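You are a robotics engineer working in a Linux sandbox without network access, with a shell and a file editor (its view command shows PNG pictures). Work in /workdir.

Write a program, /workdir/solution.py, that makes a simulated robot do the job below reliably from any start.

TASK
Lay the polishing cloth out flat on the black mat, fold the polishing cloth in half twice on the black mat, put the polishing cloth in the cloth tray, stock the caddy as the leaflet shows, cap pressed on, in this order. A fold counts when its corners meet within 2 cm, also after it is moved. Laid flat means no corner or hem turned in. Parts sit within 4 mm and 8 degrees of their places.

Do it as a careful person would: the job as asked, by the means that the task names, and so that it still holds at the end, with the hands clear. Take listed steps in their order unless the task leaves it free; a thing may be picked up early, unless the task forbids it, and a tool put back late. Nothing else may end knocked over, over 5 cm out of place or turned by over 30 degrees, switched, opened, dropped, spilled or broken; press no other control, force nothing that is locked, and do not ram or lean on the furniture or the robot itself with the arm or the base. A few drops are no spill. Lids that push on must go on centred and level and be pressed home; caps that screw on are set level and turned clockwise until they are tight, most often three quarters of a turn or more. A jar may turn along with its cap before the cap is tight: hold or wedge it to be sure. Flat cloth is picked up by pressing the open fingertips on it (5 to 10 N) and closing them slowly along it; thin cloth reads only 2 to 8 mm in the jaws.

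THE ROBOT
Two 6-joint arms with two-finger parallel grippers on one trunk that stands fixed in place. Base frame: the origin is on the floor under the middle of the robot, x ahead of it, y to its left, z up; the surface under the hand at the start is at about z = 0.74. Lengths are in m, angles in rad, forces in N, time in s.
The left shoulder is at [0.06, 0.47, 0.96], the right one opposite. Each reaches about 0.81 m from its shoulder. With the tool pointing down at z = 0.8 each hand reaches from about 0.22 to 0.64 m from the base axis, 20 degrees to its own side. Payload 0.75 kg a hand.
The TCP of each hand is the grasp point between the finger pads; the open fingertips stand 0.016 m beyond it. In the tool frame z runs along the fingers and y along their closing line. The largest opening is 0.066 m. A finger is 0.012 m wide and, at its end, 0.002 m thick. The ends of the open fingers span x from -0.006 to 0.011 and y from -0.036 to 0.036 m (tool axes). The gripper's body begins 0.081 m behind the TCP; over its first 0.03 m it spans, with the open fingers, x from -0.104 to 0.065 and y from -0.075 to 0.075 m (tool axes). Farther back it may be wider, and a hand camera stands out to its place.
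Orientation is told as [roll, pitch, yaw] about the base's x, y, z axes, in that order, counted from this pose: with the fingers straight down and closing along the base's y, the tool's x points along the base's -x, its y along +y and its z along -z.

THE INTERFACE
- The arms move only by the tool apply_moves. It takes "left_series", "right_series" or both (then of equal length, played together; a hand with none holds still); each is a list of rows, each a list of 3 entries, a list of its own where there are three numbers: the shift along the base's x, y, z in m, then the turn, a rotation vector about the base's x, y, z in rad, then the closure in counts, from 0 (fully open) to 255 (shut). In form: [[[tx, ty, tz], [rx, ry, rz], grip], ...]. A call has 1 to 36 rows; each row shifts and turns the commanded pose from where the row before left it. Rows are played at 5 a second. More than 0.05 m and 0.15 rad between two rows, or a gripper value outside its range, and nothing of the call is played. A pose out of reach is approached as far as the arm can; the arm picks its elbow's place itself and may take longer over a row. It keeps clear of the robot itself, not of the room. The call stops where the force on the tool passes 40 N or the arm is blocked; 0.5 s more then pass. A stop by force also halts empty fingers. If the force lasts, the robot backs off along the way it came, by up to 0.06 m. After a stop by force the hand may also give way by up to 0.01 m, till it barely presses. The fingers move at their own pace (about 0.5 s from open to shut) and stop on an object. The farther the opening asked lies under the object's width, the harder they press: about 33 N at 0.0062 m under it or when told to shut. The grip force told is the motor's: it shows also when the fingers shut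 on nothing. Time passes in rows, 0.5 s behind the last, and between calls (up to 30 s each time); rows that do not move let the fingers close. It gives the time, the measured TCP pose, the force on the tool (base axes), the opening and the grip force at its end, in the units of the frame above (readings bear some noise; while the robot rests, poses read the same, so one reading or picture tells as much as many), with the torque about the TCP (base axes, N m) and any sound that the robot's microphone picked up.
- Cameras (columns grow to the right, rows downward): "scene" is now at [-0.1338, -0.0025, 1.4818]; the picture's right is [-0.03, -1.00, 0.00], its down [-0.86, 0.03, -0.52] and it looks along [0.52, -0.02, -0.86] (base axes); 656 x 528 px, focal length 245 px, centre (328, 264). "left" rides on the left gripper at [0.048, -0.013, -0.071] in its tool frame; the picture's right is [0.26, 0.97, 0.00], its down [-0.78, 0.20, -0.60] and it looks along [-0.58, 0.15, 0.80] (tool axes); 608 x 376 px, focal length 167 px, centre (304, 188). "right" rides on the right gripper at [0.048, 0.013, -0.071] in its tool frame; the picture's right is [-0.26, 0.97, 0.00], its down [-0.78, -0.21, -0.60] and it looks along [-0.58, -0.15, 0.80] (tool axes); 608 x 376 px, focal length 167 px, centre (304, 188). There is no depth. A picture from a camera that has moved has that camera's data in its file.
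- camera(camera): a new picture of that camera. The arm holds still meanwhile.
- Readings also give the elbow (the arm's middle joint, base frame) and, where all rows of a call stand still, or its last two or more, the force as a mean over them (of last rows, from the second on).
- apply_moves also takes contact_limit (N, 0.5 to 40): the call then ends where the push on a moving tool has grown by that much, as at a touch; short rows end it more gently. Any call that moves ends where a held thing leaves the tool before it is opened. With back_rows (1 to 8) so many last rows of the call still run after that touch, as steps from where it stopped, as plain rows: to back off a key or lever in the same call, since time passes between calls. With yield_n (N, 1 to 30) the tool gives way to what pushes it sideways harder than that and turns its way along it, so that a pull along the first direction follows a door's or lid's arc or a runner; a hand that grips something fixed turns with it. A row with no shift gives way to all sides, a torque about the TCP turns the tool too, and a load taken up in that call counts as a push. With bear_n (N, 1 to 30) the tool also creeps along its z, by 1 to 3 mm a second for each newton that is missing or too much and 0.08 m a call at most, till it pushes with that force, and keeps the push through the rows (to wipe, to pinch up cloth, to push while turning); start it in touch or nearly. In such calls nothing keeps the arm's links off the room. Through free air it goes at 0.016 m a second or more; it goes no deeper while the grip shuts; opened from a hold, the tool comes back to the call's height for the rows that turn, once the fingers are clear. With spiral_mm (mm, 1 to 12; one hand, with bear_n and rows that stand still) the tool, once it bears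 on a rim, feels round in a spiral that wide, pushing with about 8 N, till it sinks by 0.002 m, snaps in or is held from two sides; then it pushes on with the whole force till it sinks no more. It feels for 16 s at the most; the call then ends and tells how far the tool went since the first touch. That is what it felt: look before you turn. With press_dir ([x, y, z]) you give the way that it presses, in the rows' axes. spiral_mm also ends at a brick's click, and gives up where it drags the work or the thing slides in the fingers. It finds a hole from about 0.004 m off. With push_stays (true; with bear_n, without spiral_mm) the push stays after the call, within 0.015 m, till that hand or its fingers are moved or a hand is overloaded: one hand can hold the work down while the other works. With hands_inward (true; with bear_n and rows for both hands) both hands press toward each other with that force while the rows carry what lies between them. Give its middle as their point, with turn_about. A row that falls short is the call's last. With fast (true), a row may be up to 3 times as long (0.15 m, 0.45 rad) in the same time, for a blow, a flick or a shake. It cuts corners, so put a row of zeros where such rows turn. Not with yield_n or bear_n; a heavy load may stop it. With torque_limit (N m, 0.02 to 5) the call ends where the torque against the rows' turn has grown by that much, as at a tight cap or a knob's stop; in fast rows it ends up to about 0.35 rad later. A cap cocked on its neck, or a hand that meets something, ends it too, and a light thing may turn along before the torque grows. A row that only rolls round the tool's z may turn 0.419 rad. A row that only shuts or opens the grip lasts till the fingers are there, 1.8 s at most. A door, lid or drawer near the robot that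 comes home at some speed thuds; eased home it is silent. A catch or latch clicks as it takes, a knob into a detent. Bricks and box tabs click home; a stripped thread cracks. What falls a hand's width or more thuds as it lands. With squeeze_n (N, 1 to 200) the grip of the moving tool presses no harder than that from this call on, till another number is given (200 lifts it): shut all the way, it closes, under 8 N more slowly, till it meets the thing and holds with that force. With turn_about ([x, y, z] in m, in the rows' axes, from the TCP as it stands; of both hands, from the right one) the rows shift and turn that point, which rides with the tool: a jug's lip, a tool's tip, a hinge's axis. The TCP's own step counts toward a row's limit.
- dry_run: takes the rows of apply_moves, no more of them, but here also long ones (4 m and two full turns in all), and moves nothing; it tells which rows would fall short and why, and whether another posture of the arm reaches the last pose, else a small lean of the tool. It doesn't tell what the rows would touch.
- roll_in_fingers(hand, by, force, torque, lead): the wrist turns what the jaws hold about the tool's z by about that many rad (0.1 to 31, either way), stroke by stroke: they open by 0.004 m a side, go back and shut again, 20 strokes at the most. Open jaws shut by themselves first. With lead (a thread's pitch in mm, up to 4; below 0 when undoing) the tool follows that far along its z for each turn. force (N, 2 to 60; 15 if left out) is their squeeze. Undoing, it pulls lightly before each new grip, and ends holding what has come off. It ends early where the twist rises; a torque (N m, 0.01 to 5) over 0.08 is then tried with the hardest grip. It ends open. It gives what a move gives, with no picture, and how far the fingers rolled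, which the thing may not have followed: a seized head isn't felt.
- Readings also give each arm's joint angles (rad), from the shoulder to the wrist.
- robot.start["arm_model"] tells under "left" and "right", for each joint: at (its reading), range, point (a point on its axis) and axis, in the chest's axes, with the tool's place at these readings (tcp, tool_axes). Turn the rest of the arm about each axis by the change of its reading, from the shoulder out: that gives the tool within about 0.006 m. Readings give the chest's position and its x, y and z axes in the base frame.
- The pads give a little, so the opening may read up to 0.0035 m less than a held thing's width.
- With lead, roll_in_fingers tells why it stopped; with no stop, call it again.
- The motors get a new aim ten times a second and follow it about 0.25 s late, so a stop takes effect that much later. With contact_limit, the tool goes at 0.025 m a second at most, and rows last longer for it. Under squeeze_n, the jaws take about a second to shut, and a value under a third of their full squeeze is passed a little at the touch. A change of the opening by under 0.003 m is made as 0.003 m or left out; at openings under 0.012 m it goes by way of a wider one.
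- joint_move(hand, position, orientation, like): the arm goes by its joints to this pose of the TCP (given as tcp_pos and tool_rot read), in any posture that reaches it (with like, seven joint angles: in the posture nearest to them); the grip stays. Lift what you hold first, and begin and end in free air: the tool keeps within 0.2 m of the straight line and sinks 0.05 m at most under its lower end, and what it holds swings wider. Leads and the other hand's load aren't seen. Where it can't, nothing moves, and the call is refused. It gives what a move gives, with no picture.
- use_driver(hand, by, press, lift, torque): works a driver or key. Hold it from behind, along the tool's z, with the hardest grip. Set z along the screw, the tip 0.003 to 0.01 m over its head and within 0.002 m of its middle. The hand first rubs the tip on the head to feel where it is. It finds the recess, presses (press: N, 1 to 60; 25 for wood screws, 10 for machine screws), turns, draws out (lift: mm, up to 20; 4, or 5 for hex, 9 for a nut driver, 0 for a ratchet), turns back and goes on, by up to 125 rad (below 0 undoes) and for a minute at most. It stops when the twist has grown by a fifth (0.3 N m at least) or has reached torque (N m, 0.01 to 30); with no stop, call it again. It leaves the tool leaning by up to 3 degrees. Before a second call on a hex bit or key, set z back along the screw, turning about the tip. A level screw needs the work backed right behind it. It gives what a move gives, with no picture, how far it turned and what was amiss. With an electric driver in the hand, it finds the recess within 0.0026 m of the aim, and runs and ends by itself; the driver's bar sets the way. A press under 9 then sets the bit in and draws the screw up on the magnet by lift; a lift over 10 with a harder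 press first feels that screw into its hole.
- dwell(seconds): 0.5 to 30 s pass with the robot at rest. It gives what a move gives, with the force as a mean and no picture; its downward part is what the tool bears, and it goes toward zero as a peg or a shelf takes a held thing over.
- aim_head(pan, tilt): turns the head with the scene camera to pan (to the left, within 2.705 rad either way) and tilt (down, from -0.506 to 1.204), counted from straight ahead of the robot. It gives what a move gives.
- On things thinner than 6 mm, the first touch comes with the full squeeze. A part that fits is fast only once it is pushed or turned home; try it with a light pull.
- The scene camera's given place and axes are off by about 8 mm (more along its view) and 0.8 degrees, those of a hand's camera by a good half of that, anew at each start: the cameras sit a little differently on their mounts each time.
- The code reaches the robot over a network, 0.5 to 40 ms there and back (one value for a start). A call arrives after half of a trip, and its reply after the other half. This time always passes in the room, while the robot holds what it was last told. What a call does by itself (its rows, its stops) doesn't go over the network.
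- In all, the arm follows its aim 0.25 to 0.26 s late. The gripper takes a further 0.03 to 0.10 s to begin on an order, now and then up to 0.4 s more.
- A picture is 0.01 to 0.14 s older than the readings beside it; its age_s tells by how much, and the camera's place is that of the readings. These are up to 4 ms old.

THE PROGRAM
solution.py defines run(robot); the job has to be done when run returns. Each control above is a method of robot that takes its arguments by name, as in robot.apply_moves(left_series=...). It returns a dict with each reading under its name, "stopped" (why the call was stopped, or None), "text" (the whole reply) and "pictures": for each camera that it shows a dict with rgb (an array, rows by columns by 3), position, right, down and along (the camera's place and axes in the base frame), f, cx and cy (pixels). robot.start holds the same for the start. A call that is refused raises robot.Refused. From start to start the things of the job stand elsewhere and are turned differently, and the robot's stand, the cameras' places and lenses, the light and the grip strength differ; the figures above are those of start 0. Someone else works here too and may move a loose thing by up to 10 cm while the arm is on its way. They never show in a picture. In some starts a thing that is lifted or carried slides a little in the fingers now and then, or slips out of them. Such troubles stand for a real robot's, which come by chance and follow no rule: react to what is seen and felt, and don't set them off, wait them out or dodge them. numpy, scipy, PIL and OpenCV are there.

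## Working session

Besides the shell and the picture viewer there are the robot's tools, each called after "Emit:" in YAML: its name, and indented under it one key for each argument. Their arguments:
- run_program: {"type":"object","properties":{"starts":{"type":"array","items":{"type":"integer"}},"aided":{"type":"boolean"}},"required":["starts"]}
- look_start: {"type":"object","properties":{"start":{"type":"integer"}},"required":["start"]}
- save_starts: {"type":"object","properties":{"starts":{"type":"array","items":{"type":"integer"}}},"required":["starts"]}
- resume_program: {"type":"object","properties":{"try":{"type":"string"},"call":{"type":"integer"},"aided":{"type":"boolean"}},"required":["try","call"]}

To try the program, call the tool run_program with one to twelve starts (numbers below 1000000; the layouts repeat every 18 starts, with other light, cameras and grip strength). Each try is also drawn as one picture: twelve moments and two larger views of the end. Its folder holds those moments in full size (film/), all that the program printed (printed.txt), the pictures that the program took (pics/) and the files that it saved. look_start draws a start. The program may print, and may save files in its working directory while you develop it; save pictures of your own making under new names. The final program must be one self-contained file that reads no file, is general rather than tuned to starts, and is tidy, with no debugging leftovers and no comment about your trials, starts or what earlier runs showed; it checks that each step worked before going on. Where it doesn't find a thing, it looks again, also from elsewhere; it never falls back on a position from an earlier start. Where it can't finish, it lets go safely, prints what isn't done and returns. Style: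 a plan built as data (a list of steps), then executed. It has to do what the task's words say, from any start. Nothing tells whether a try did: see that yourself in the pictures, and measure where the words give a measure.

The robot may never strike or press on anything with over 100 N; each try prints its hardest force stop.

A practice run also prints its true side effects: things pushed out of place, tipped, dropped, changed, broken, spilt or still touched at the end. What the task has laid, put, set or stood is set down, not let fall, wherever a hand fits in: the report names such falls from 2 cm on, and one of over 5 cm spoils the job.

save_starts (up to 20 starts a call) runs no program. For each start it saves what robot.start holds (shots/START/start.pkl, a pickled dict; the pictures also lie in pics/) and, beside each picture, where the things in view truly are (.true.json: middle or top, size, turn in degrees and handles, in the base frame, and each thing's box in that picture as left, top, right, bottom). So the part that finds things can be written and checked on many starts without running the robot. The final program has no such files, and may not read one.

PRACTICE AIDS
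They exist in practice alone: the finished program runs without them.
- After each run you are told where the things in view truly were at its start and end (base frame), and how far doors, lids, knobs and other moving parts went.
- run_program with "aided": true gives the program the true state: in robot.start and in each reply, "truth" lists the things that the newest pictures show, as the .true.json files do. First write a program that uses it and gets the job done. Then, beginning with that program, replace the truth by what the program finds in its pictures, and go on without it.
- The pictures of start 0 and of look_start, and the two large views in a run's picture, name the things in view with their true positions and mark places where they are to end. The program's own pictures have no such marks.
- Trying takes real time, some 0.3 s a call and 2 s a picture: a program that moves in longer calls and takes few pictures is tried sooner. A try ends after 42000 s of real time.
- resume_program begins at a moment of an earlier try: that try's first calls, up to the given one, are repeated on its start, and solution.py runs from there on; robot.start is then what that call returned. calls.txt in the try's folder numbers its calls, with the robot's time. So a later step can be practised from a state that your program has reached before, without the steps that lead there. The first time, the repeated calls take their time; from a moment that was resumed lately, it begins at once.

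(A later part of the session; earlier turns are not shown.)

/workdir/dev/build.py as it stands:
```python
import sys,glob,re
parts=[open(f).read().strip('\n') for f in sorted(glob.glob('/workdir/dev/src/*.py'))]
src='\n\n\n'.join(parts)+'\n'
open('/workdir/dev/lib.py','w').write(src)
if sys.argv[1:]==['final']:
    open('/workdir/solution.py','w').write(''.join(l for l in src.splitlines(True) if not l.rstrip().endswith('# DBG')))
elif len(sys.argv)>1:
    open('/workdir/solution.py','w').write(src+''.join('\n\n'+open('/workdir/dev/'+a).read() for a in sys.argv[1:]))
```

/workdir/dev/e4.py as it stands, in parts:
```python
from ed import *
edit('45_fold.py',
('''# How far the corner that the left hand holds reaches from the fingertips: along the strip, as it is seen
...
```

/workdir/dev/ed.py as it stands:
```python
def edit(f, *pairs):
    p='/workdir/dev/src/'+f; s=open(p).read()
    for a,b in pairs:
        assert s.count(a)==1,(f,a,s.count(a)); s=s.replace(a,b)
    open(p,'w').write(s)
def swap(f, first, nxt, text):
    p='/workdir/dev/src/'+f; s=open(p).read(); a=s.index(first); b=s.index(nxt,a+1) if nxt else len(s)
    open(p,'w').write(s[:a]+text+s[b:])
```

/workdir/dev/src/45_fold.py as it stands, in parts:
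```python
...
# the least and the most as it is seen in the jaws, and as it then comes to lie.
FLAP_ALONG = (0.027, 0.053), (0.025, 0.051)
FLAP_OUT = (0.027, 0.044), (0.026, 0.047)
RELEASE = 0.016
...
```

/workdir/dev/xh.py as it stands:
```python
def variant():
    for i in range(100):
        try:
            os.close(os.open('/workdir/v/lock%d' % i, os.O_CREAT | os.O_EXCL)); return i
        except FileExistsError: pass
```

```bash
cd /workdir && cat dev/src/40_cloth.py dev/src/65_caddy.py | grep -v "# DBG$"
```

```text
# ---------------------------------------------------------------- handling the cloth

CLOTH_SIDE = 0.30
# The near, right, far and left hem are at least so long where they have no ruck.
SMOOTH_HEMS = np.array([0.294, 0.299, 0.294, 0.299])
CLOTH_IN_JAWS = 0.0009
PINCH_OPENING = 0.048
PINCH_FORCE = 8.0
DRAG_REACH = 0.69
STROKE_REACH = 0.71
FRONT = 0.29
OPEN_AREA = 0.07
HALVED_AREA = 0.05
CORNER_SPAN = 0.24
# Way to go and height of the fingertips while the cloth, hanging from a hem, is drawn down on the mat.
LAY_OPEN = ((0.27, 0.32), (0.27, 0.30), (0.285, 0.27), (0.27, 0.245), (0.15, 0.145), (0.005, 0.014))


@dataclass
class Hold:
    """A pinch: its place, the tool's yaw and lean, and what it costs the arm."""
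    arm: Arm
    point: np.ndarray
    yaw: float
    lean: float
    cost: float = 0.0

    def pose(self, height=0.0):
        axes = tool_axes(self.yaw, self.lean)
        return self.point + height * UP - axes @ FINGERTIP, axes


def surface_under(room, point):
    return at_height(point, MAT_TOP if room.mat_margin(point) > -0.02 else TABLE)


def holds_at(arm, point, across, twist=0.0):
    """The ways to pinch at a point with the jaws closing about along `across`, best first."""
    holds = []
    for side, off, lean in itertools.product((-1, 1), np.unique([-twist, -twist / 2, 0.0, twist / 2, twist]),
                                             np.arange(-0.7, 0.75, 0.1)):
        hold = Hold(arm, point, bearing(across) + side * np.pi / 2 + off, lean)
        hold.cost = (max(arm.strain(hold.pose(h)) for h in (0.0, 0.03)) + 2 * abs(lean) + 2 * abs(off)
                     + 0.1 * abs(wrap(hold.yaw - arm.outward(point))))
        if np.isfinite(hold.cost):
            holds.append(hold)
    return sorted(holds, key=lambda hold: hold.cost)


def pinch(rig, holds, opening=PINCH_OPENING):
    """Presses the open fingertips on the cloth and gathers it between them."""
    for attempt in range(3):
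        empty = [hold for hold in holds if attempt == 0 or hold.arm.width < CLOTH_IN_JAWS]
        for hold in empty:
            hold.arm.grip = closure(opening + 0.006 * attempt)
        if attempt == 0:
            rig.swing({h.arm: h.arm.within_reach(h.point + 0.09 * UP, h.pose()[1]) for h in holds})
        else:
            rig.follow({h.arm: [h.pose(0.025)] for h in empty}, 0.008)
        low = {hold.arm: hold.pose(0.007) for hold in empty}
        rig.follow({arm: [pose] for arm, pose in low.items()}, 0.018)
        rig.settle(low, 0.001, 3)
        rig.press(low, PINCH_FORCE + 2 * attempt)
        rig.nudge({arm: 0 * UP for arm in low}, 255, rows=7)
        rig.ease(low)
        if all(hold.arm.width > CLOTH_IN_JAWS for hold in holds):
            return
    rig.open_to([hold.arm for hold in holds], opening)
    raise Failed("the fingers did not pick the cloth up")


def convey(rig, goals, pace):
    """Takes the hands to their poses; the cloth must stay in the jaws."""
    for _ in range(3):
        stopped = rig.follow({arm: [pose] for arm, pose in goals.items()}, pace)
        if any(arm.width < CLOTH_IN_JAWS / 2 for arm in goals):
            raise Failed("the cloth slipped out of the fingers")
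        if not stopped:
            break
        if "left the tool" not in stopped:
            raise Failed("a hand struck something")


def carry(rig, routes, pace=0.018):
    """Takes the fingertips through their places and axes, leaning where the reach asks for it."""
    for station in zip(*routes.values()):
        convey(rig, {arm: arm.within_reach(*pose) for arm, pose in zip(routes, station)}, pace)


def spread(rig, outward):
    """Lets go with the fingertips on the mat, so that they smooth the pinch out."""
    rig.press(outward, 5.0)
    rig.nudge({arm: way * PINCH_OPENING / 2 for arm, way in outward.items()}, closure(PINCH_OPENING), rows=5)
    rig.ease(outward)


def tauten(rig, most):
    """Parts the hands till the cloth between them is taut; gives their span."""
    span = apart(rig.left.tip, rig.right.tip)
    while span < most:
        line = unit(at_height(rig.left.tip - rig.right.tip, 0.0))
        carry(rig, {arm: [(arm.tip + arm.side * 0.004 * line, arm.pose[1])] for arm in rig.arms.values()})
        before, span = span, apart(rig.left.tip, rig.right.tip)
        if span < before + 0.003 or (rig.right.force - rig.left.force) @ line > 2 * 6.0:
            break
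    return span


def best_place(cloth, room, yaw):
    """Where on the mat the open cloth has most room."""
    free = cloth.free_mat(room)
    side = np.linspace(-1, 1, 31)
    border = np.r_[[(a, b, 0) for a in side for b in (-1, 1)], [(a, b, 0) for a in (-1, 1) for b in side]]
    border = border @ rot_z(yaw).T * CLOTH_SIDE / 2
    steps = np.arange(-0.06, 0.061, 0.005)
    places = room.mat + np.array([(x, y, 0.0) for x in steps for y in steps])
    clear = cloth.plan.at(free, places[:, None] + border).min(1)
    liked = room.mat + [-0.03, 0.0, 0.0]
    return places[np.argmax(np.minimum(clear, 0.03) - 0.1 * np.linalg.norm(places - liked, axis=1))]


def drag(job, cloth, goal):
    """Draws the cloth by its leading hem, raised so that it clears the mat's edge."""
    rig, room = job.rig, job.room
    way = max(quarters(room.mat_yaw), key=lambda n: n @ (goal - cloth.middle))
    normal = max(quarters(cloth.yaw), key=lambda n: n @ way)
    point = surface_under(room, cloth.rim(cloth.middle, way) - 0.02 * normal)
    length = (goal - point) @ way + (0.0 if cloth.area > OPEN_AREA else CLOTH_SIDE / 2)
    options = []
    for arm in rig.arms.values():
        steps = [s for s in np.linspace(0, max(length, 0.05), 41) if apart(point + s * way, arm.shoulder) < DRAG_REACH]
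        for hold in holds_at(arm, point, np.cross(UP, normal), 0.3)[:1] if steps else ():
            options.append((max(steps) - 0.02 * hold.cost, max(steps), hold))
    if not options:
        raise Failed("the cloth is out of reach")
    _, length, hold = max(options, key=lambda option: option[0])
    pinch(rig, [hold], 0.045)
    axes = tool_axes(hold.yaw)
    carry(rig, {hold.arm: [(at_height(point + share * length * way, MAT_TOP + height), axes)
                           for share, height in ((0.15, 0.03), (0.7, 0.03), (1.0, 0.01))]}, 0.02)
    spread(rig, {hold.arm: 0 * UP})


def stroke_routes(lines, turned=0.0):
    """Each hand's poses along its line, turning with the cloth; None where they are out of reach
    or the hands would meet."""
    if any(apart(point, arm.shoulder) > STROKE_REACH for arm, line in lines.items() for point in line):
        return None
    for ends in itertools.product((0.0, 1.3, -1.3), repeat=2):
        stations = {arm: list(zip(line, np.linspace(end - turned, end, len(line))))
                    for end, (arm, line) in zip(ends, lines.items())}
        if any(abs(yaw) > 0.5 and point[0] < FRONT for own in stations.values() for point, yaw in own):
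            continue
        try:
            routes = {arm: [arm.within_reach(point, tool_axes(yaw)) for point, yaw in own]
                      for arm, own in stations.items()}
        except Failed:
            continue
        shapes = [[arm.balls(arm.inverse(*pose), 0.0) for pose in route] for arm, route in routes.items()]
        if min(gap_between(a, b) for a, b in zip(*shapes)) > 0.02:
            return routes
    return None


def corner_strokes(job, cloth, goal):
    """Strokes that take the two corners that lag most toward their places round `goal`."""
    rig, room = job.rig, job.room
    normals = quarters(room.mat_yaw)
    wanted = goal + (normals + np.roll(normals, 1, 0)) * CLOTH_SIDE / 2
    lags = [(wanted - cloth.corners)[[k, (k + 1) % 4]].mean(0) @ normals[k] for k in range(4)]
    partly_off = room.mat_margin(cloth.corners[[0, 3]]).min() < -0.02 and lags[1] > 0.03
    usable = cloth.plan.places[(cloth.depth > 0.011) & (cloth.free_mat(room, 0.02) > 0.028)]
    for k in [1] if partly_off else np.argsort(lags)[::-1][:2]:
        ends = [k, (k + 1) % 4]
        if not len(usable):
            break
        starts = np.array([at_height(usable[np.linalg.norm(usable - c, axis=1).argmin()], MAT_TOP)
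                           for c in cloth.corners[ends]])
        offsets = (starts - cloth.corners[ends]) * [1, 1, 0]
        if np.linalg.norm(offsets, axis=1).max() > 0.08:
            continue
        goals = wanted[ends] + offsets @ rot_z(room.mat_yaw - cloth.yaw).T
        if partly_off:
            goals += min(0.0, (starts[0] - goals[0]) @ normals[2]) * normals[2]
        for share, arms in itertools.product(np.arange(1.0, 0.19, -0.05), itertools.permutations(rig.arms.values())):
            lines = {arm: np.linspace(a, a + share * (b - a), 4) for arm, a, b in zip(arms, starts, goals)}
            if routes := stroke_routes(lines):
                return routes
    return None


def stretch_strokes(job, cloth):
    """Where a ruck shortens a hem: strokes of both hands that draw its ends apart."""
    k = np.argmax(SMOOTH_HEMS - cloth.hems)
    if cloth.hems[k] > SMOOTH_HEMS[k] or cloth.lags.max() > 0.04 or cloth.area < OPEN_AREA:
        return None
    ends = cloth.corners[[k, (k + 1) % 4]]
    along, pull = unit(ends[1] - ends[0]), min(CLOTH_SIDE - cloth.hems[k], 0.035) / 2 + 0.009
    for inset, arms in itertools.product((0.025, 0.05, 0.075, 0.1), itertools.permutations(job.rig.arms.values())):
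        middle = at_height(ends.mean(0) + inset * np.cross(UP, along), MAT_TOP)
        routes = stroke_routes({arm: cloth.rim(middle, way) + np.outer([-0.02, pull - 0.02], way)
                                for arm, way in zip(arms, (along, -along))})
        if routes:
            return routes
    return None


def slide(rig, routes):
    """Presses the fingertips on the cloth and slides it with them."""
    low = {arm: (route[0][0] + 0.008 * UP, route[0][1]) for arm, route in routes.items()}
    rig.follow({arm: [pose] for arm, pose in low.items()}, 0.018)
    rig.settle(low, 0.0015, 2)
    rig.press(routes, 5.0)
    heights = {arm: (arm.place - route[0][0])[2] * UP for arm, route in routes.items()}
    stopped = rig.follow({arm: [(place + heights[arm], axes) for place, axes in route[1:]]
                          for arm, route in routes.items()}, 0.012, bear_n=3, press_dir=[0, 0, -1])
    for arm in routes:
        arm.push = np.zeros(6)
    if stopped:
        raise Failed("a hand struck something")
    rig.nudge(dict.fromkeys(routes, 0.025 * UP))


def stroke(rig, routes):
    for arm in routes:
        arm.grip = closure(0.004)
    rig.swing({arm: arm.within_reach(place + axes @ FINGERTIP + 0.08 * UP, axes)
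               for arm, ((place, axes), *_) in routes.items()})
    slide(rig, routes)


def swivel(job, cloth, before, after):
    """Slides a halved cloth round, from one heading of its hems to another, and draws it taut."""
    mat, turned = job.room.mat, after - before
    start, goal = at_height(cloth.centre, MAT_TOP), np.array([mat[0] - 0.015, max(mat[1] + 0.02, -0.035), MAT_TOP])
    spokes = np.array([[0.02, 0.12, 0.0], [0.03, -0.11, 0.0]])
    routes = stroke_routes({
        arm: [start + s * (goal - start) + rot_z(before + s * 1.04 * turned) @ spoke * (1 + 0.05 * s)
              for s in np.linspace(0, 1, 10)] for arm, spoke in zip(job.rig.arms.values(), spokes)}, turned)
    if not routes:
        raise Failed("the halved cloth is out of reach")
    stroke(job.rig, routes)


def hang_and_lay(rig, holds, stations):
    """Lifts both pinches till the cloth hangs, draws it taut, and takes it through the stations."""
    middle = (rig.left.tip + rig.right.tip) / 2
    spokes = [(hold.arm.tip - middle) * [1, 1, 0] for hold in holds]

    def go(route, pace):
        carry(rig, {hold.arm: [(np.array([x, middle[1], MAT_TOP + height]) + spoke, rot_y(-tilt) @ hold.pose()[1])
                               for x, height, tilt in route] for hold, spoke in zip(holds, spokes)}, pace)

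    go([(middle[0], stations[0][1], 0.0)], 0.02)
    span = tauten(rig, apart(*spokes) + 0.006)
    spokes = [span / 2 * unit(spoke) for spoke in spokes]
    go(stations[:1], 0.02)
    rig.call("dwell", seconds=1.0)
    go(stations[1:], 0.015)


def shake_out(job, cloth, goal):
    """Hangs the cloth from the sounder of its near and far hems, and lays it down behind that.
    A halved cloth is taken by its hems, which are turned to the far side first."""
    if cloth.sides[1] < CORNER_SPAN < cloth.sides[0]:
        swivel(job, cloth, cloth.yaw + np.pi / 2, 0.0)
        cloth = Cloth(job.overview(), job.room)
    near_is_sounder = cloth.hems[0] - cloth.lags[:2].sum() > cloth.hems[2] - cloth.lags[2:].sum()
    way = -1 if near_is_sounder and cloth.area > HALVED_AREA else 1
    corners, holds = cloth.corners[[0, 1] if way < 0 else [3, 2]], []
    leftward = unit(corners[0] - corners[1])
    inward = way * np.cross(UP, leftward)
    for arm, corner in zip(job.rig.arms.values(), corners):
        point = cloth.rim(corner - 0.03 * arm.side * leftward + 0.05 * inward, -inward) + 0.018 * inward
        holds += holds_at(arm, surface_under(job.room, point), leftward, 0.2)[:1]
    if len(holds) < 2 or apart(*corners) < CORNER_SPAN:
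        raise Failed("the hands cannot take two corners")
    pinch(job.rig, holds, 0.045)
    end = goal[0] + way * (CLOTH_SIDE / 2 - 0.018)
    hang_and_lay(job.rig, holds, [(end - way * to_go, height, 0.0) for to_go, height in LAY_OPEN])
    spread(job.rig, {hold.arm: hold.arm.side * leftward for hold in holds})


def lay_flat(job):
    """Drags and strokes the cloth to its place, stretches it there, and shakes it out where that is in vain."""
    stretches, patience = 2, 5
    for _ in range(20):
        cloth = job.seek(Cloth)
        goal = best_place(cloth, job.room, job.room.mat_yaw)
        in_place = (apart(cloth.centre, goal) < 0.02
                    and cloth.plan.at(cloth.free_mat(job.room), cloth.outline).min() > 0.006)
        patience -= apart(cloth.centre, goal) < 0.1 and not cloth.is_flat
        stretch = in_place and stretches and stretch_strokes(job, cloth)
        if in_place and cloth.is_flat and not stretch:
            return
        try:
            if not patience:
                stretches, patience = 3, 5
                shake_out(job, cloth, goal)
            elif stretch:
                stretches -= 1
                stroke(job.rig, stretch)
            elif routes := corner_strokes(job, cloth, goal):
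                stroke(job.rig, routes)
            else:
                drag(job, cloth, goal)
        except Failed as trouble:
            print(f"Laying the cloth out again: {trouble}.")
            let_cloth_go(job)
    raise Failed("the cloth does not lie flat")


def let_cloth_go(job):
    """Lowers whatever cloth hangs from the jaws to the mat, and opens them."""
    rig = job.rig
    holding = [arm for arm in rig.arms.values()
               if arm.grip == 255 and arm.width > CLOTH_IN_JAWS / 2 and arm.tip[2] > MAT_TOP + 0.05]
    if holding:
        rig.follow({arm: [arm.within_reach(at_height(arm.tip + [0.05, 0, 0], MAT_TOP + 0.025), arm.pose[1])]
                    for arm in holding}, 0.02)
    rig.open_to(rig.arms.values(), PINCH_OPENING)




# ---------------------------------------------------------------- the caddy in the way

# Where the left hand comes down at the end of the second fold: the far left corner of that room.
FOLDING_ROOM = np.array([0.585, 0.185])
# High enough for a drooping end to clear the mat's edge.
CADDY_LIFT = 0.032


def move_caddy(job, shift):
    """Lifts the measured caddy by its middle well and sets it down aside."""
    rig, arm = job.rig, job.rig.left
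    well = job.caddy.seat(BLOWER).at(0.004)
    outward = arm.outward(well)
    axes = tool_axes(outward + wrap(2 * (job.caddy.yaw - outward)) / 2)
    lifted = [well + CADDY_LIFT * UP, well + shift + CADDY_LIFT * UP]
    for point in lifted:
        _, axes = arm.within_reach(point, axes)
    arm.grip = 0
    seen, score = fit_caddy(job.look_from(arm, tip_pose(lifted[0], axes)), job.caddy, job.stocked, BLOWER)
    if score < 0.3 or apart(seen.middle, job.caddy.middle) > 0.008:
        raise Failed("the caddy is not where it was")
    if job.caddy_home is None:
        job.caddy_home = job.caddy.middle
    hover(rig, arm, tip_pose(well, axes), 0.022)
    haul(rig, arm, [tip_pose(well, axes)], 0.008)
    rig.stand({arm: [255] * 8}, squeeze_n=FULL_SQUEEZE)
    try:
        if arm.width < 1.7 * WELLS[BLOWER][1]:
            raise Failed("the caddy is not in the fingers")
        for point in lifted:
            haul(rig, arm, [tip_pose(point, axes)], 0.012)
        haul(rig, arm, [tip_pose(well + shift - 0.001 * UP, axes)], 0.005)
    finally:
        job.caddy = Caddy(job.caddy.middle + at_height(arm.tip - well, 0.0), job.caddy.yaw)
        let_go(rig, arm)


def stands_on_cloth(view, caddy):
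    """The cloth runs up to a stretch of the plate's edge, and does not lie over it."""
    points, ways, owners = caddy_edges()
    edge, inward = (column[owners == "plate"] @ rot_z(caddy.yaw).T for column in (points, ways))
    inside, outside = (is_yellow(colours_at(view.rgb, view.pixels(caddy.middle + edge + step)))
                       for step in (0.005 * inward, -0.006 * inward - 0.008 * UP))
    return outside.sum() >= 4 and inside.sum() < outside.sum() / 4


def free_cloth(job):
    """Takes the caddy off the cloth, where it stands on it."""
    for _ in range(3):
        view = job.overview()
        rough = rough_caddy(view, job.room)
        if rough is None or not stands_on_cloth(view, rough):
            return
        away = rough.middle - Cloth(view, job.room).middle
        if not stands_on_cloth(measure_caddy(job, rough, BLOWER), job.caddy):
            return
        across = heading(job.caddy.yaw + np.pi / 2)
        move_caddy(job, 0.042 * np.sign(across @ away) * across)
    raise Failed("the caddy stands on the cloth")


def in_folding_room(caddy):
    """How far the caddy's wells reach into the room that the left hand needs."""
    rims = np.concatenate([well.foot + well.kind.radius * ROUND for well in caddy.wells()])
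    return (FOLDING_ROOM[1] - rims[rims[:, 0] < FOLDING_ROOM[0], 1]).max(initial=0.0)


def make_room(job):
    for _ in range(3):
        rough = rough_caddy(job.overview(), job.room)
        if rough and not in_folding_room(rough):
            return
        measure_caddy(job, rough, BLOWER)
        if not (depth := in_folding_room(job.caddy)):
            return
        move_caddy(job, np.array([0.0, depth + 0.012, 0.0]))
    raise Failed("the caddy is in the way")


def put_caddy_back(job):
    if job.caddy_home is None:
        return
    for _ in range(3):
        measure_caddy(job, rough_caddy(job.overview(), job.room), BLOWER)
        if apart(job.caddy.middle, job.caddy_home) < 0.02:
            return
        move_caddy(job, job.caddy_home - job.caddy.middle)
    raise Failed("the caddy is not back in its place")
```

```bash
cd /workdir/dev && PYTHONPATH=. python3 - <<'EOF'
from ed import *
edit('45_fold.py',
("FLAP_ALONG = (0.027, 0.053), (0.025, 0.051)","FLAP_ALONG = (0.027, 0.053), (0.026, 0.052)"),
("FLAP_OUT = (0.027, 0.044), (0.026, 0.047)","FLAP_OUT = (0.027, 0.044), (0.027, 0.048)"))
EOF
cd .. && rm -f v/lock*; python3 dev/build.py dbg.py xh.py xc.py x45.py
```

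```text
(no output)
```

Emit:
run_program:
  starts: [741,742,743,744,745,746,747,748,749,750,751,752]
  aided: true

```text
start 741: the program ran to its end; ended at 713 s after 504 calls; force stops 0; side effects: none; picture: runs/176_start741/film.png
truly, at the start (base frame, m): polishing cloth middle [0.396, 0.272, 0.743], its own corners [[0.224, 0.409, 0.741], [0.261, 0.109, 0.743], [0.56, 0.15, 0.751], [0.527, 0.436, 0.741]], 100% lying open; black mat top [0.455, -0.05, 0.742], turned -90.0 degrees; cloth tray top [0.388, -0.415, 0.744], turned -90.0 degrees; cleaning caddy middle [0.555, 0.283, 0.756], turned -100.0 degrees; dropper bottle middle [0.709, -0.347, 0.78], turned -117.0 degrees; dust blower middle [0.411, -0.589, 0.797], turned 131.0 degrees; swab tube middle [0.656, -0.523, 0.78], turned -160.0 degrees; dropper cap middle [0.55, -0.29, 0.75], turned 29.0 degrees; cloth tray middle [0.388, -0.415, 0.752], turned -90.0 degrees
truly, at the end (base frame, m): polishing cloth middle [0.398, -0.411, 0.75], its own corners [[0.338, -0.333, 0.749], [0.328, -0.338, 0.745], [0.329, -0.334, 0.747], [0.325, -0.345, 0.748]], 26% lying open; black mat top [0.455, -0.05, 0.742], turned -90.0 degrees; cloth tray top [0.388, -0.415, 0.744], turned -90.0 degrees; cleaning caddy middle [0.555, 0.283, 0.756], turned -100.0 degrees; dropper bottle middle [0.565, 0.335, 0.792], turned -90.0 degrees; dust blower middle [0.554, 0.279, 0.809], turned 54.0 degrees; swab tube middle [0.545, 0.227, 0.792], turned -160.0 degrees; dropper cap middle [0.565, 0.335, 0.826], turned -16.0 degrees; cloth tray middle [0.388, -0.415, 0.752], turned -90.0 degrees
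V0 | F0,2,-4,4 | flat4 | turn@130 6,4 | t-1/8 | dz-2.2 | s0.0 | seen 42 33 | flap 41 34 | f2@246 x 6 -5 5 y 0 4 -9 W17 | dz-0.3 | w9.9 | tray@281 x 1 -3 10 y 4 -7 5 W18 | nozzle 1 | END ttle[1, 0, 0]  cap[1, 0, 0] ower[0, 0, 0] tube[0, 2, 0] | []

start 742: the program ran to its end; ended at 875 s after 599 calls; force stops 0; side effects: none; picture: runs/176_start742/film.png
truly, at the start (base frame, m): polishing cloth middle [0.359, 0.364, 0.74], its own corners [[0.184, 0.476, 0.708], [0.245, 0.184, 0.741], [0.538, 0.256, 0.742], [0.463, 0.548, 0.741]], 100% lying open; black mat top [0.455, -0.05, 0.742], turned -90.0 degrees; cloth tray top [0.405, -0.406, 0.744], turned -100.0 degrees; cleaning caddy middle [0.551, 0.295, 0.756], turned 95.0 degrees; dropper bottle middle [0.582, -0.495, 0.78], turned 120.0 degrees; dust blower middle [0.616, -0.421, 0.797], turned -32.0 degrees; swab tube middle [0.551, -0.568, 0.78], turned 48.0 degrees; dropper cap middle [0.608, -0.346, 0.75], turned 62.0 degrees; cloth tray middle [0.405, -0.406, 0.752], turned -100.0 degrees
truly, at the end (base frame, m): polishing cloth middle [0.41, -0.412, 0.749], its own corners [[0.366, -0.325, 0.751], [0.359, -0.325, 0.745], [0.362, -0.318, 0.748], [0.367, -0.324, 0.749]], 27% lying open; black mat top [0.455, -0.05, 0.742], turned -90.0 degrees; cloth tray top [0.405, -0.406, 0.744], turned -100.0 degrees; cleaning caddy middle [0.551, 0.294, 0.756], turned 94.0 degrees; dropper bottle middle [0.554, 0.242, 0.792], turned 121.0 degrees; dust blower middle [0.549, 0.3, 0.81], turned -17.0 degrees; swab tube middle [0.546, 0.352, 0.792], turned 78.0 degrees; dropper cap middle [0.554, 0.242, 0.826], turned 149.0 degrees; cloth tray middle [0.405, -0.406, 0.752], turned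 -100.0 degrees
V0 | hover 0.80 [0, 1, 0] | F-2,-8,3,1 | F-3,-3,-7,2 | F-5,-1,-2,0 | flat7 | turn@200 8,6 | t1/9 | dz-1.8 | s0.0 | seen 42 36 | flap 41 38 | f2@310 x 6 2 3 y 1 0 0 W6 | dz-1.4 | w3.3 | tray@350 x 3 8 7 y 7 1 0 W9 | hover 0.84 [0, 1, 0] | BT4@ower | BT4@tube | BT4@tube | nozzle 2 | END ttle[-1, 1, 0]  cap[-1, 1, 0] ower[-2, 2, 1] t4 tube[-1, -1, 0] | []

start 743: the program ran to its end; ended at 813 s after 561 calls; force stops 0; side effects: none; picture: runs/176_start743/film.png
truly, at the start (base frame, m): polishing cloth middle [0.409, 0.319, 0.741], its own corners [[0.254, 0.477, 0.741], [0.251, 0.175, 0.741], [0.555, 0.167, 0.742], [0.558, 0.467, 0.741]], 100% lying open; black mat top [0.455, -0.05, 0.742], turned -90.0 degrees; cloth tray top [0.38, -0.397, 0.744], turned -94.0 degrees; cleaning caddy middle [0.594, 0.324, 0.756], turned 98.0 degrees; dropper bottle middle [0.705, -0.269, 0.78], turned 14.0 degrees; dust blower middle [0.714, -0.375, 0.797], turned 174.0 degrees; swab tube middle [0.567, -0.531, 0.78], turned 108.0 degrees; dropper cap middle [0.612, -0.306, 0.75], turned 33.0 degrees; cloth tray middle [0.38, -0.397, 0.752], turned -94.0 degrees
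truly, at the end (base frame, m): polishing cloth middle [0.385, -0.404, 0.749], its own corners [[0.321, -0.328, 0.753], [0.336, -0.314, 0.745], [0.338, -0.309, 0.748], [0.328, -0.323, 0.751]], 28% lying open; black mat top [0.455, -0.05, 0.742], turned -90.0 degrees; cloth tray top [0.38, -0.397, 0.744], turned -94.0 degrees; cleaning caddy middle [0.592, 0.321, 0.756], turned 97.0 degrees; dropper bottle middle [0.598, 0.269, 0.792], turned 60.0 degrees; dust blower middle [0.593, 0.325, 0.809], turned -117.0 degrees; swab tube middle [0.585, 0.379, 0.792], turned 109.0 degrees; dropper cap middle [0.598, 0.269, 0.826], turned 151.0 degrees; cloth tray middle [0.38, -0.397, 0.752], turned -94.0 degrees
   [call 380 stopped: stopped in row 10 (left hand): it sank and bears again, or is held from two sides; the commanded pose is now the measured one]
   [call 544 stopped: stopped in row 10 (left hand): it sank and bears again, or is held from two sides; the commanded pose is now the measured one]
V0 | hover 0.76 [0, 1, 0] | F1,-8,-3,4 | F1,-1,-4,5 | flat5 | turn@162 7,6 | t-1/9 | dz-1.3 | s0.0 | seen 43 34 | flap 42 35 | f2@275 x 6 -5 -6 y 0 5 3 W13 | dz-1.0 | w3.6 | tray@310 x 2 -8 -15 y 5 -9 -14 W26 | hover 0.83 [0, 1, 0] | SPIRAL [0, -1, -2] | SPIRAL [1, 0, -2] | nozzle 2 | END ttle[0, 0, 0]  cap[0, 0, 0] ower[2, 0, 0] tube[0, 0, 0] | []

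start 744: the program ran to its end; ended at 790 s after 532 calls; force stops 1, the hardest at 46 N; side effects: none; picture: runs/176_start744/film.png
truly, at the start (base frame, m): polishing cloth middle [0.333, 0.284, 0.739], its own corners [[0.195, 0.444, 0.712], [0.194, 0.141, 0.707], [0.476, 0.131, 0.744], [0.481, 0.433, 0.741]], 100% lying open; black mat top [0.455, -0.05, 0.742], turned -90.0 degrees; cloth tray top [0.365, -0.395, 0.744], turned -90.0 degrees; cleaning caddy middle [0.591, 0.314, 0.756], turned 40.0 degrees; dropper bottle middle [0.611, -0.399, 0.78], turned -141.0 degrees; dust blower middle [0.501, -0.579, 0.797], turned -57.0 degrees; swab tube middle [0.602, -0.299, 0.78], turned -66.0 degrees; dropper cap middle [0.647, -0.464, 0.75], turned -48.0 degrees; cloth tray middle [0.365, -0.395, 0.752], turned -90.0 degrees
truly, at the end (base frame, m): polishing cloth middle [0.371, -0.396, 0.748], its own corners [[0.309, -0.314, 0.75], [0.304, -0.321, 0.745], [0.306, -0.319, 0.746], [0.308, -0.315, 0.749]], 26% lying open; black mat top [0.455, -0.05, 0.742], turned -90.0 degrees; cloth tray top [0.365, -0.395, 0.744], turned -90.0 degrees; cleaning caddy middle [0.591, 0.314, 0.756], turned 40.0 degrees; dropper bottle middle [0.551, 0.281, 0.792], turned -142.0 degrees; dust blower middle [0.593, 0.317, 0.809], turned 76.0 degrees; swab tube middle [0.635, 0.352, 0.792], turned -69.0 degrees; dropper cap middle [0.551, 0.281, 0.826], turned -30.0 degrees; cloth tray middle [0.365, -0.395, 0.752], turned -90.0 degrees
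   [call 49 stopped: stopped in row 21 (left hand): the force on the tool passed its limit at 46 N (the readings are from after the stop); the commanded pose is now the me]
Laying the cloth out again: a hand struck something.
V0 | F2,-4,1,-2 | F-2,-8,-3,6 | F-1,-3,0,0 | flat6 | turn@153 6,6 | t-1/7 | dz-1.1 | s0.0 | seen 38 37 | flap 37 39 | f2@275 x 4 7 17 y 1 -1 -16 W24 | dz-0.3 | w4.1 | tray@310 x 2 4 5 y 2 6 7 W10 | nozzle 1 | END ttle[0, 1, 0]  cap[0, 1, 0] ower[-1, 0, 0] tube[-1, 0, 0] | []

start 745: the program ran to its end; ended at 740 s after 508 calls; force stops 0; side effects: none; picture: runs/176_start745/film.png
truly, at the start (base frame, m): polishing cloth middle [0.383, 0.274, 0.742], its own corners [[0.263, 0.46, 0.741], [0.201, 0.164, 0.74], [0.495, 0.096, 0.744], [0.547, 0.388, 0.775]], 100% lying open; black mat top [0.455, -0.05, 0.742], turned -90.0 degrees; cloth tray top [0.373, -0.416, 0.744], turned -93.0 degrees; cleaning caddy middle [0.571, 0.316, 0.756], turned 100.0 degrees; dropper bottle middle [0.59, -0.338, 0.78], turned 133.0 degrees; dust blower middle [0.572, -0.589, 0.797], turned -32.0 degrees; swab tube middle [0.599, -0.509, 0.78], turned -102.0 degrees; dropper cap middle [0.652, -0.345, 0.75], turned -81.0 degrees; cloth tray middle [0.373, -0.416, 0.752], turned -93.0 degrees
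truly, at the end (base frame, m): polishing cloth middle [0.379, -0.416, 0.749], its own corners [[0.313, -0.334, 0.749], [0.323, -0.337, 0.745], [0.322, -0.335, 0.747], [0.322, -0.329, 0.749]], 26% lying open; black mat top [0.455, -0.05, 0.742], turned -90.0 degrees; cloth tray top [0.373, -0.416, 0.744], turned -93.0 degrees; cleaning caddy middle [0.571, 0.316, 0.756], turned 100.0 degrees; dropper bottle middle [0.581, 0.264, 0.792], turned 136.0 degrees; dust blower middle [0.57, 0.319, 0.809], turned 14.0 degrees; swab tube middle [0.561, 0.374, 0.792], turned -103.0 degrees; dropper cap middle [0.581, 0.264, 0.826], turned 1.0 degrees; cloth tray middle [0.373, -0.416, 0.752], turned -93.0 degrees
V0 | F2,0,-1,6 | flat4 | turn@129 3,1 | t-2/8 | dz-0.8 | s0.0 | seen 40 36 | flap 39 38 | f2@241 x 1 8 4 y 1 2 3 W9 | dz-1.6 | w3.5 | tray@278 x -1 -1 -10 y 2 8 3 W11 | nozzle 1 | END ttle[1, 0, 0]  cap[1, 0, 0] ower[0, -1, 0] tube[0, 0, 0] | []

start 746: the program ran to its end; ended at 716 s after 496 calls; force stops 0; side effects: none; picture: runs/176_start746/film.png
truly, at the start (base frame, m): polishing cloth middle [0.363, 0.347, 0.741], its own corners [[0.224, 0.52, 0.741], [0.193, 0.219, 0.736], [0.493, 0.181, 0.742], [0.525, 0.482, 0.741]], 100% lying open; black mat top [0.455, -0.05, 0.742], turned -90.0 degrees; cloth tray top [0.375, -0.396, 0.744], turned -87.0 degrees; cleaning caddy middle [0.609, 0.339, 0.756], turned 52.0 degrees; dropper bottle middle [0.566, -0.418, 0.78], turned 56.0 degrees; dust blower middle [0.505, -0.565, 0.797], turned -72.0 degrees; swab tube middle [0.727, -0.376, 0.78], turned 8.0 degrees; dropper cap middle [0.556, -0.346, 0.75], turned 36.0 degrees; cloth tray middle [0.375, -0.396, 0.752], turned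 -87.0 degrees
truly, at the end (base frame, m): polishing cloth middle [0.381, -0.389, 0.749], its own corners [[0.308, -0.323, 0.753], [0.314, -0.312, 0.745], [0.314, -0.306, 0.747], [0.311, -0.32, 0.751]], 27% lying open; black mat top [0.455, -0.05, 0.742], turned -90.0 degrees; cloth tray top [0.375, -0.396, 0.744], turned -87.0 degrees; cleaning caddy middle [0.609, 0.339, 0.756], turned 52.0 degrees; dropper bottle middle [0.577, 0.296, 0.792], turned 56.0 degrees; dust blower middle [0.61, 0.344, 0.811], turned 33.0 degrees; swab tube middle [0.645, 0.384, 0.792], turned 68.0 degrees; dropper cap middle [0.577, 0.296, 0.826], turned -15.0 degrees; cloth tray middle [0.375, -0.396, 0.752], turned -87.0 degrees
   [call 479 stopped: stopped in row 10 (left hand): it sank and bears again, or is held from two sides; the commanded pose is now the measured one]
V0 | F2,1,-4,3 | flat4 | turn@127 6,5 | t-3/9 | dz-1.8 | s0.0 | seen 44 37 | flap 43 39 | f2@242 x 5 -5 -7 y 2 4 5 W13 | dz-0.5 | w8.8 | tray@276 x 0 -3 -6 y 6 -8 -11 W19 | BT6@ower | BT6@tube | SPIRAL [1, 0, -2] | BT6@tube | nozzle 3 | END ttle[1, -1, 0]  cap[1, -1, 0] ower[-2, 1, 2] t6 tube[0, -1, 0] | []

start 747: the program ran to its end; ended at 826 s after 553 calls; force stops 0; side effects: none; picture: runs/176_start747/film.png
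truly, at the start (base frame, m): polishing cloth middle [0.35, 0.335, 0.74], its own corners [[0.223, 0.517, 0.741], [0.19, 0.22, 0.706], [0.468, 0.161, 0.743], [0.521, 0.458, 0.741]], 100% lying open; black mat top [0.455, -0.05, 0.742], turned -90.0 degrees; cloth tray top [0.394, -0.402, 0.744], turned -95.0 degrees; cleaning caddy middle [0.578, 0.24, 0.756], turned -138.0 degrees; dropper bottle middle [0.579, -0.333, 0.78], turned -178.0 degrees; dust blower middle [0.579, -0.467, 0.797], turned 62.0 degrees; swab tube middle [0.652, -0.556, 0.78], turned -134.0 degrees; dropper cap middle [0.582, -0.547, 0.75], turned -125.0 degrees; cloth tray middle [0.394, -0.402, 0.752], turned -95.0 degrees
truly, at the end (base frame, m): polishing cloth middle [0.401, -0.408, 0.749], its own corners [[0.35, -0.327, 0.75], [0.343, -0.332, 0.745], [0.342, -0.323, 0.747], [0.338, -0.324, 0.748]], 27% lying open; black mat top [0.455, -0.05, 0.742], turned -90.0 degrees; cloth tray top [0.394, -0.402, 0.744], turned -95.0 degrees; cleaning caddy middle [0.577, 0.255, 0.756], turned -138.0 degrees; dropper bottle middle [0.617, 0.29, 0.792], turned 179.0 degrees; dust blower middle [0.575, 0.252, 0.809], turned 105.0 degrees; swab tube middle [0.534, 0.216, 0.792], turned -105.0 degrees; dropper cap middle [0.617, 0.29, 0.826], turned -171.0 degrees; cloth tray middle [0.394, -0.402, 0.752], turned -95.0 degrees
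Looking again for the dropper bottle: a part slipped out of the fingers.
   [call 372 stopped: stopped in row 10 (left hand): it sank and bears again, or is held from two sides; the commanded pose is now the measured one]
V0 | F1,2,-3,3 | flat4 | hover 0.83 [0, -1, 0] | turn@152 9,6 | t-1/12 | dz-1.3 | s0.0 | seen 41 38 | flap 40 40 | f2@271 x 7 1 4 y 2 4 -12 W16 | dz-0.8 | w6.0 | tray@307 x -1 -5 7 y 9 8 5 W13 | SPIRAL [1, -2, -3] | nozzle 2 | END ttle[1, 0, 0]  cap[1, 0, 0] ower[1, 0, 0] tube[1, 0, 0] | []

start 748: the program ran to its end; ended at 849 s after 572 calls; force stops 0; side effects: none; picture: runs/176_start748/film.png
truly, at the start (base frame, m): polishing cloth middle [0.418, 0.292, 0.743], its own corners [[0.298, 0.476, 0.741], [0.238, 0.181, 0.741], [0.534, 0.117, 0.744], [0.588, 0.389, 0.744]], 100% lying open; black mat top [0.455, -0.05, 0.742], turned -90.0 degrees; cloth tray top [0.408, -0.408, 0.744], turned -95.0 degrees; cleaning caddy middle [0.598, 0.298, 0.756], turned 126.0 degrees; dropper bottle middle [0.617, -0.411, 0.78], turned 164.0 degrees; dust blower middle [0.481, -0.591, 0.797], turned -20.0 degrees; swab tube middle [0.666, -0.576, 0.78], turned 98.0 degrees; dropper cap middle [0.685, -0.323, 0.75], turned 83.0 degrees; cloth tray middle [0.408, -0.408, 0.752], turned -95.0 degrees
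truly, at the end (base frame, m): polishing cloth middle [0.409, -0.409, 0.749], its own corners [[0.347, -0.329, 0.751], [0.344, -0.329, 0.745], [0.345, -0.327, 0.748], [0.35, -0.331, 0.749]], 26% lying open; black mat top [0.455, -0.05, 0.742], turned -90.0 degrees; cloth tray top [0.408, -0.408, 0.744], turned -95.0 degrees; cleaning caddy middle [0.599, 0.298, 0.756], turned 126.0 degrees; dropper bottle middle [0.629, 0.256, 0.792], turned 164.0 degrees; dust blower middle [0.594, 0.302, 0.811], turned -85.0 degrees; swab tube middle [0.565, 0.345, 0.792], turned 157.0 degrees; dropper cap middle [0.629, 0.256, 0.826], turned 135.0 degrees; cloth tray middle [0.408, -0.408, 0.752], turned -95.0 degrees
   [call 517 stopped: stopped in row 10 (left hand): it sank and bears again, or is held from two sides; the commanded pose is now the measured one]
V0 | F-5,-3,-5,3 | F-4,-3,-1,0 | F-4,-6,-5,1 | flat6 | turn@159 7,5 | t-3/8 | dz-1.9 | s0.0 | seen 41 35 | flap 40 37 | f2@276 x 4 2 11 y 1 -2 -4 W13 | dz-1.8 | w10.0 | tray@312 x 1 6 3 y 2 -2 0 W7 | BT6@ower | BT6@tube | SPIRAL [0, 0, -1] | BT6@tube | nozzle 4 | nozzle 4 | nozzle 2 | END ttle[-1, 1, 0]  cap[-1, 1, 0] ower[-2, 0, 2] t5 tube[1, 0, 0] | []

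start 749: the program ran to its end; ended at 784 s after 515 calls; force stops 0; side effects: none; picture: runs/176_start749/film.png
truly, at the start (base frame, m): polishing cloth middle [0.35, 0.292, 0.74], its own corners [[0.216, 0.469, 0.741], [0.188, 0.169, 0.713], [0.475, 0.123, 0.742], [0.516, 0.422, 0.741]], 100% lying open; black mat top [0.455, -0.1, 0.742], turned -90.0 degrees; cloth tray top [0.373, -0.461, 0.744], turned -88.0 degrees; cleaning caddy middle [0.615, 0.242, 0.756], turned -178.0 degrees; dropper bottle middle [0.527, -0.577, 0.78], turned 100.0 degrees; dust blower middle [0.695, -0.478, 0.797], turned -38.0 degrees; swab tube middle [0.597, -0.456, 0.78], turned -54.0 degrees; dropper cap middle [0.632, -0.402, 0.75], turned -170.0 degrees; cloth tray middle [0.373, -0.461, 0.752], turned -88.0 degrees
truly, at the end (base frame, m): polishing cloth middle [0.377, -0.458, 0.749], its own corners [[0.306, -0.38, 0.751], [0.31, -0.386, 0.745], [0.311, -0.384, 0.747], [0.313, -0.378, 0.749]], 27% lying open; black mat top [0.455, -0.1, 0.742], turned -90.0 degrees; cloth tray top [0.373, -0.461, 0.744], turned -88.0 degrees; cleaning caddy middle [0.614, 0.246, 0.756], turned -177.0 degrees; dropper bottle middle [0.668, 0.248, 0.792], turned 95.0 degrees; dust blower middle [0.61, 0.246, 0.809], turned 7.0 degrees; swab tube middle [0.556, 0.242, 0.792], turned -54.0 degrees; dropper cap middle [0.668, 0.248, 0.826], turned -6.0 degrees; cloth tray middle [0.373, -0.461, 0.752], turned -88.0 degrees
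V0 | F2,6,-5,2 | flat5 | turn@146 6,4 | t-1/8 | dz-1.5 | s0.0 | seen 43 36 | flap 42 38 | f2@263 x 3 7 11 y 1 -1 -1 W12 | dz-1.4 | w4.5 | tray@299 x 1 3 -4 y 2 8 6 W9 | SPIRAL [0, -1, -2] | nozzle 1 | END ttle[1, -1, 0]  cap[1, -1, 0] ower[0, 0, 0] tube[1, -1, 0] | []

start 750: the program ran to its end; ended at 786 s after 517 calls; force stops 0; side effects: none; picture: runs/176_start750/film.png
truly, at the start (base frame, m): polishing cloth middle [0.349, 0.283, 0.74], its own corners [[0.189, 0.424, 0.716], [0.208, 0.123, 0.741], [0.51, 0.147, 0.742], [0.481, 0.448, 0.741]], 100% lying open; black mat top [0.455, -0.1, 0.742], turned -90.0 degrees; cloth tray top [0.368, -0.452, 0.744], turned -88.0 degrees; cleaning caddy middle [0.593, 0.322, 0.756], turned -171.0 degrees; dropper bottle middle [0.646, -0.459, 0.78], turned 123.0 degrees; dust blower middle [0.528, -0.578, 0.797], turned 176.0 degrees; swab tube middle [0.45, -0.627, 0.78], turned -31.0 degrees; dropper cap middle [0.686, -0.524, 0.75], turned -96.0 degrees; cloth tray middle [0.368, -0.452, 0.752], turned -88.0 degrees
truly, at the end (base frame, m): polishing cloth middle [0.371, -0.459, 0.75], its own corners [[0.301, -0.377, 0.749], [0.308, -0.387, 0.745], [0.308, -0.381, 0.747], [0.309, -0.377, 0.749]], 26% lying open; black mat top [0.455, -0.1, 0.742], turned -90.0 degrees; cloth tray top [0.368, -0.452, 0.744], turned -88.0 degrees; cleaning caddy middle [0.593, 0.322, 0.756], turned -171.0 degrees; dropper bottle middle [0.646, 0.331, 0.792], turned 123.0 degrees; dust blower middle [0.59, 0.322, 0.809], turned -139.0 degrees; swab tube middle [0.535, 0.314, 0.792], turned -2.0 degrees; dropper cap middle [0.646, 0.331, 0.826], turned 15.0 degrees; cloth tray middle [0.368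, -0.452, 0.752], turned -88.0 degrees
V0 | F0,0,-2,1 | flat5 | turn@140 8,6 | t-1/9 | dz-1.8 | s0.0 | seen 47 36 | flap 46 38 | f2@255 x 7 9 18 y 2 0 2 W19 | dz-0.8 | w3.0 | tray@295 x 0 1 -7 y 6 10 10 W13 | nozzle 2 | END ttle[1, 1, 0]  cap[1, 1, 0] ower[1, 1, 0] tube[0, 1, 0] | []

start 751: the program ran to its end; ended at 827 s after 557 calls; force stops 0; side effects: none; picture: runs/176_start751/film.png
truly, at the start (base frame, m): polishing cloth middle [0.355, 0.367, 0.74], its own corners [[0.24, 0.557, 0.741], [0.191, 0.264, 0.702], [0.462, 0.185, 0.742], [0.533, 0.479, 0.741]], 100% lying open; black mat top [0.455, -0.05, 0.742], turned -90.0 degrees; cloth tray top [0.408, -0.308, 0.745], turned 87.0 degrees; cleaning caddy middle [0.537, 0.284, 0.756], turned -101.0 degrees; dropper bottle middle [0.512, -0.464, 0.78], turned 158.0 degrees; dust blower middle [0.656, -0.552, 0.797], turned 6.0 degrees; swab tube middle [0.441, -0.505, 0.78], turned -87.0 degrees; dropper cap middle [0.684, -0.435, 0.75], turned 91.0 degrees; cloth tray middle [0.408, -0.308, 0.753], turned 87.0 degrees
truly, at the end (base frame, m): polishing cloth middle [0.413, -0.31, 0.75], its own corners [[0.352, -0.225, 0.752], [0.353, -0.229, 0.747], [0.354, -0.227, 0.75], [0.358, -0.227, 0.751]], 27% lying open; black mat top [0.455, -0.05, 0.742], turned -90.0 degrees; cloth tray top [0.408, -0.308, 0.745], turned 87.0 degrees; cleaning caddy middle [0.537, 0.284, 0.756], turned -102.0 degrees; dropper bottle middle [0.548, 0.335, 0.792], turned 158.0 degrees; dust blower middle [0.537, 0.281, 0.809], turned 81.0 degrees; swab tube middle [0.525, 0.227, 0.792], turned -87.0 degrees; dropper cap middle [0.548, 0.335, 0.826], turned 179.0 degrees; cloth tray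 middle [0.408, -0.308, 0.753], turned 87.0 degrees
V0 | hover 0.85 [1, 1, 0] | F2,2,-1,6 | flat4 | turn@157 5,2 | t-1/7 | dz-2.4 | s0.0 | seen 38 37 | flap 37 39 | f2@273 x 2 2 2 y 0 -2 -4 W7 | dz-1.6 | w9.3 | tray@307 x 1 5 -1 y 2 2 4 W7 | hover 0.85 [0, 1, 0] | SPIRAL [1, -1, -2] | nozzle 0 | END ttle[0, -1, 0]  cap[0, -1, 0] ower[1, 1, 0] tube[0, 0, 0] | []

start 752: the program ran to its end; ended at 865 s after 593 calls; force stops 0; side effects: none; picture: runs/176_start752/film.png
truly, at the start (base frame, m): polishing cloth middle [0.339, 0.299, 0.74], its own corners [[0.195, 0.463, 0.726], [0.191, 0.161, 0.712], [0.479, 0.142, 0.745], [0.492, 0.444, 0.741]], 100% lying open; black mat top [0.455, -0.05, 0.742], turned -90.0 degrees; cloth tray top [0.373, -0.397, 0.744], turned -94.0 degrees; cleaning caddy middle [0.558, 0.228, 0.757], turned 66.0 degrees; dropper bottle middle [0.442, -0.601, 0.78], turned -68.0 degrees; dust blower middle [0.59, -0.461, 0.797], turned 141.0 degrees; swab tube middle [0.623, -0.374, 0.78], turned 97.0 degrees; dropper cap middle [0.529, -0.528, 0.75], turned -117.0 degrees; cloth tray middle [0.373, -0.397, 0.752], turned -94.0 degrees
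truly, at the end (base frame, m): polishing cloth middle [0.375, -0.391, 0.749], its own corners [[0.306, -0.319, 0.75], [0.306, -0.315, 0.745], [0.309, -0.312, 0.747], [0.313, -0.309, 0.749]], 27% lying open; black mat top [0.455, -0.05, 0.742], turned -90.0 degrees; cloth tray top [0.373, -0.397, 0.744], turned -94.0 degrees; cleaning caddy middle [0.561, 0.227, 0.757], turned 65.0 degrees; dropper bottle middle [0.539, 0.179, 0.794], turned -172.0 degrees; dust blower middle [0.563, 0.231, 0.811], turned 146.0 degrees; swab tube middle [0.586, 0.281, 0.793], turned 98.0 degrees; dropper cap middle [0.539, 0.18, 0.828], turned -157.0 degrees; cloth tray middle [0.373, -0.397, 0.752], turned -94.0 degrees
   [call 384 stopped: stopped in row 10 (left hand): it sank and bears again, or is held from two sides; the commanded pose is now the measured one]
Looking again for the dropper cap: a part slipped out of the fingers.
V0 | F0,2,-4,2 | flat5 | hover 0.75 [0, 0, 0] | turn@167 5,3 | t-4/6 | dz-0.7 | s0.0 | seen 41 33 | flap 40 34 | f2@280 x 4 7 8 y -1 -3 -12 W15 | dz-1.2 | w12.1 | tray@314 x 3 7 0 y 3 6 -4 W12 | hover 0.79 [0, -1, 0] | SPIRAL [1, -2, 0] | nozzle 0 | END ttle[0, 0, 2]  cap[0, 1, 2] ower[0, 0, 2] tube[0, 1, 1] | []
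```

```bash
cd /workdir; ls runs/176_start744 | head -20; cat dev/dbg.py | head -120; sed -n 44,52p runs/176_start744/calls.txt
```

```text
calls.txt
film
film.png
pics
poses.txt
printed.txt
res.pkl
solution.py
state106.pkl
state140.pkl
state153.pkl
state275.pkl
state310.pkl
state37.pkl
import pickle, time, os
np.set_printoptions(precision=4, suppress=True, linewidth=170)
TRUTH = {}
NCALL = [0]
def note_truth(r):
    for t in r.get('truth') or []:
        TRUTH[t['name'] + ('*' if 'top' in t else '')] = t
class Spy:
    def __init__(self, robot):
        self.robot, self.start, self.Refused = robot, robot.start, robot.Refused
        note_truth(robot.start)
    def __getattr__(self, name):
        def f(**kw):
            r = getattr(self.robot, name)(**kw)
            NCALL[0] += 1
            note_truth(r)
            if 'left_tcp_pos' in r: open('poses.txt', 'a').write('%d %s %s L %s %s R %s %s\n' % (NCALL[0], name, [k for k in kw], mm(r['left_tcp_pos']), np.round(r['left_contact_force']), mm(r['right_tcp_pos']), np.round(r['right_contact_force'])))
            for l in r.get('text', '').splitlines():
                if ('sound' in l or 'heard' in l or 'click' in l) and 'snap' not in l: print('   [call %d %s]' % (NCALL[0], l[:80]))
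            if r.get('stopped') and 'left the tool' not in r['stopped']: print('   [call %d stopped: %s]' % (NCALL[0], str(r['stopped'])[:150]))
            return r
        return f
def mine(job, p):
    m = TRUTH['black mat*']['top']
    return job.room.mat + (np.asarray(p) - m) @ rot_z(job.room.mat_yaw).T
def cloth_truth(job, tag=''):
    t = TRUTH['polishing cloth']
    c = mine(job, t['own_corners'])
    print(tag, 'call', NCALL[0], 'open', t['lies_open'], 'top', t['top_z'], 'corners', np.round(c, 3).tolist(), 'clock %.0f' % (time.time() - T0))
    return c
def save_state(job):
    r = job.rig
    d = {k: v for k, v in vars(job).items() if k not in ('rig', 'room')}
    pickle.dump((job.room.numbers, r.scene_error, {h: (a.error, a.mount, a.lead, a.grip) for h, a in r.arms.items()}, TRUTH, NCALL[0]), open('state%d.pkl' % NCALL[0], 'wb'))
def load_state(robot, path):
    room, se, arms, tr, NCALL[0] = pickle.load(open(path, 'rb'))
    TRUTH.update(tr)
    rb = Spy(robot)
    st = dict(pickle.load(open('/workdir/shots/0/start.pkl', 'rb')))
    real = rb.start
    rb.start = st
    job = Job(rb)
    job.room, job.rig.scene_error = Room(room), se
    for h, a in job.rig.arms.items():
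        a.error, a.mount, a.lead, a.grip = arms[h]
        if 'left_width' in real: a.read(real)
    job.rig.call('dwell', seconds=0.5)
    return job
T0 = time.time()
def run(robot):
    import traceback
    try: main(robot)
    except Exception as e:
        print('ERR', repr(e), [f'{f.name}:{f.lineno}' for f in traceback.extract_tb(e.__traceback__)][1:])
def mm(v): return (np.asarray(v) * 1e3).round().astype(int).tolist()
def note(*a): print(' ', *a)
PEEK = [False]
def peek(rig):
    if PEEK[0]:
        rig.look(); print('   corners', [mm(np.array(c) - [0, 0, .742]) for c in TRUTH['polishing cloth']['own_corners']])
44 52.0 s apply_moves
45 53.4 s apply_moves
46 54.7 s apply_moves
47 56.0 s apply_moves
48 57.5 s apply_moves
49 62.1 s apply_moves
50 63.4 s apply_moves
51 65.2 s apply_moves
52 69.3 s apply_moves
```

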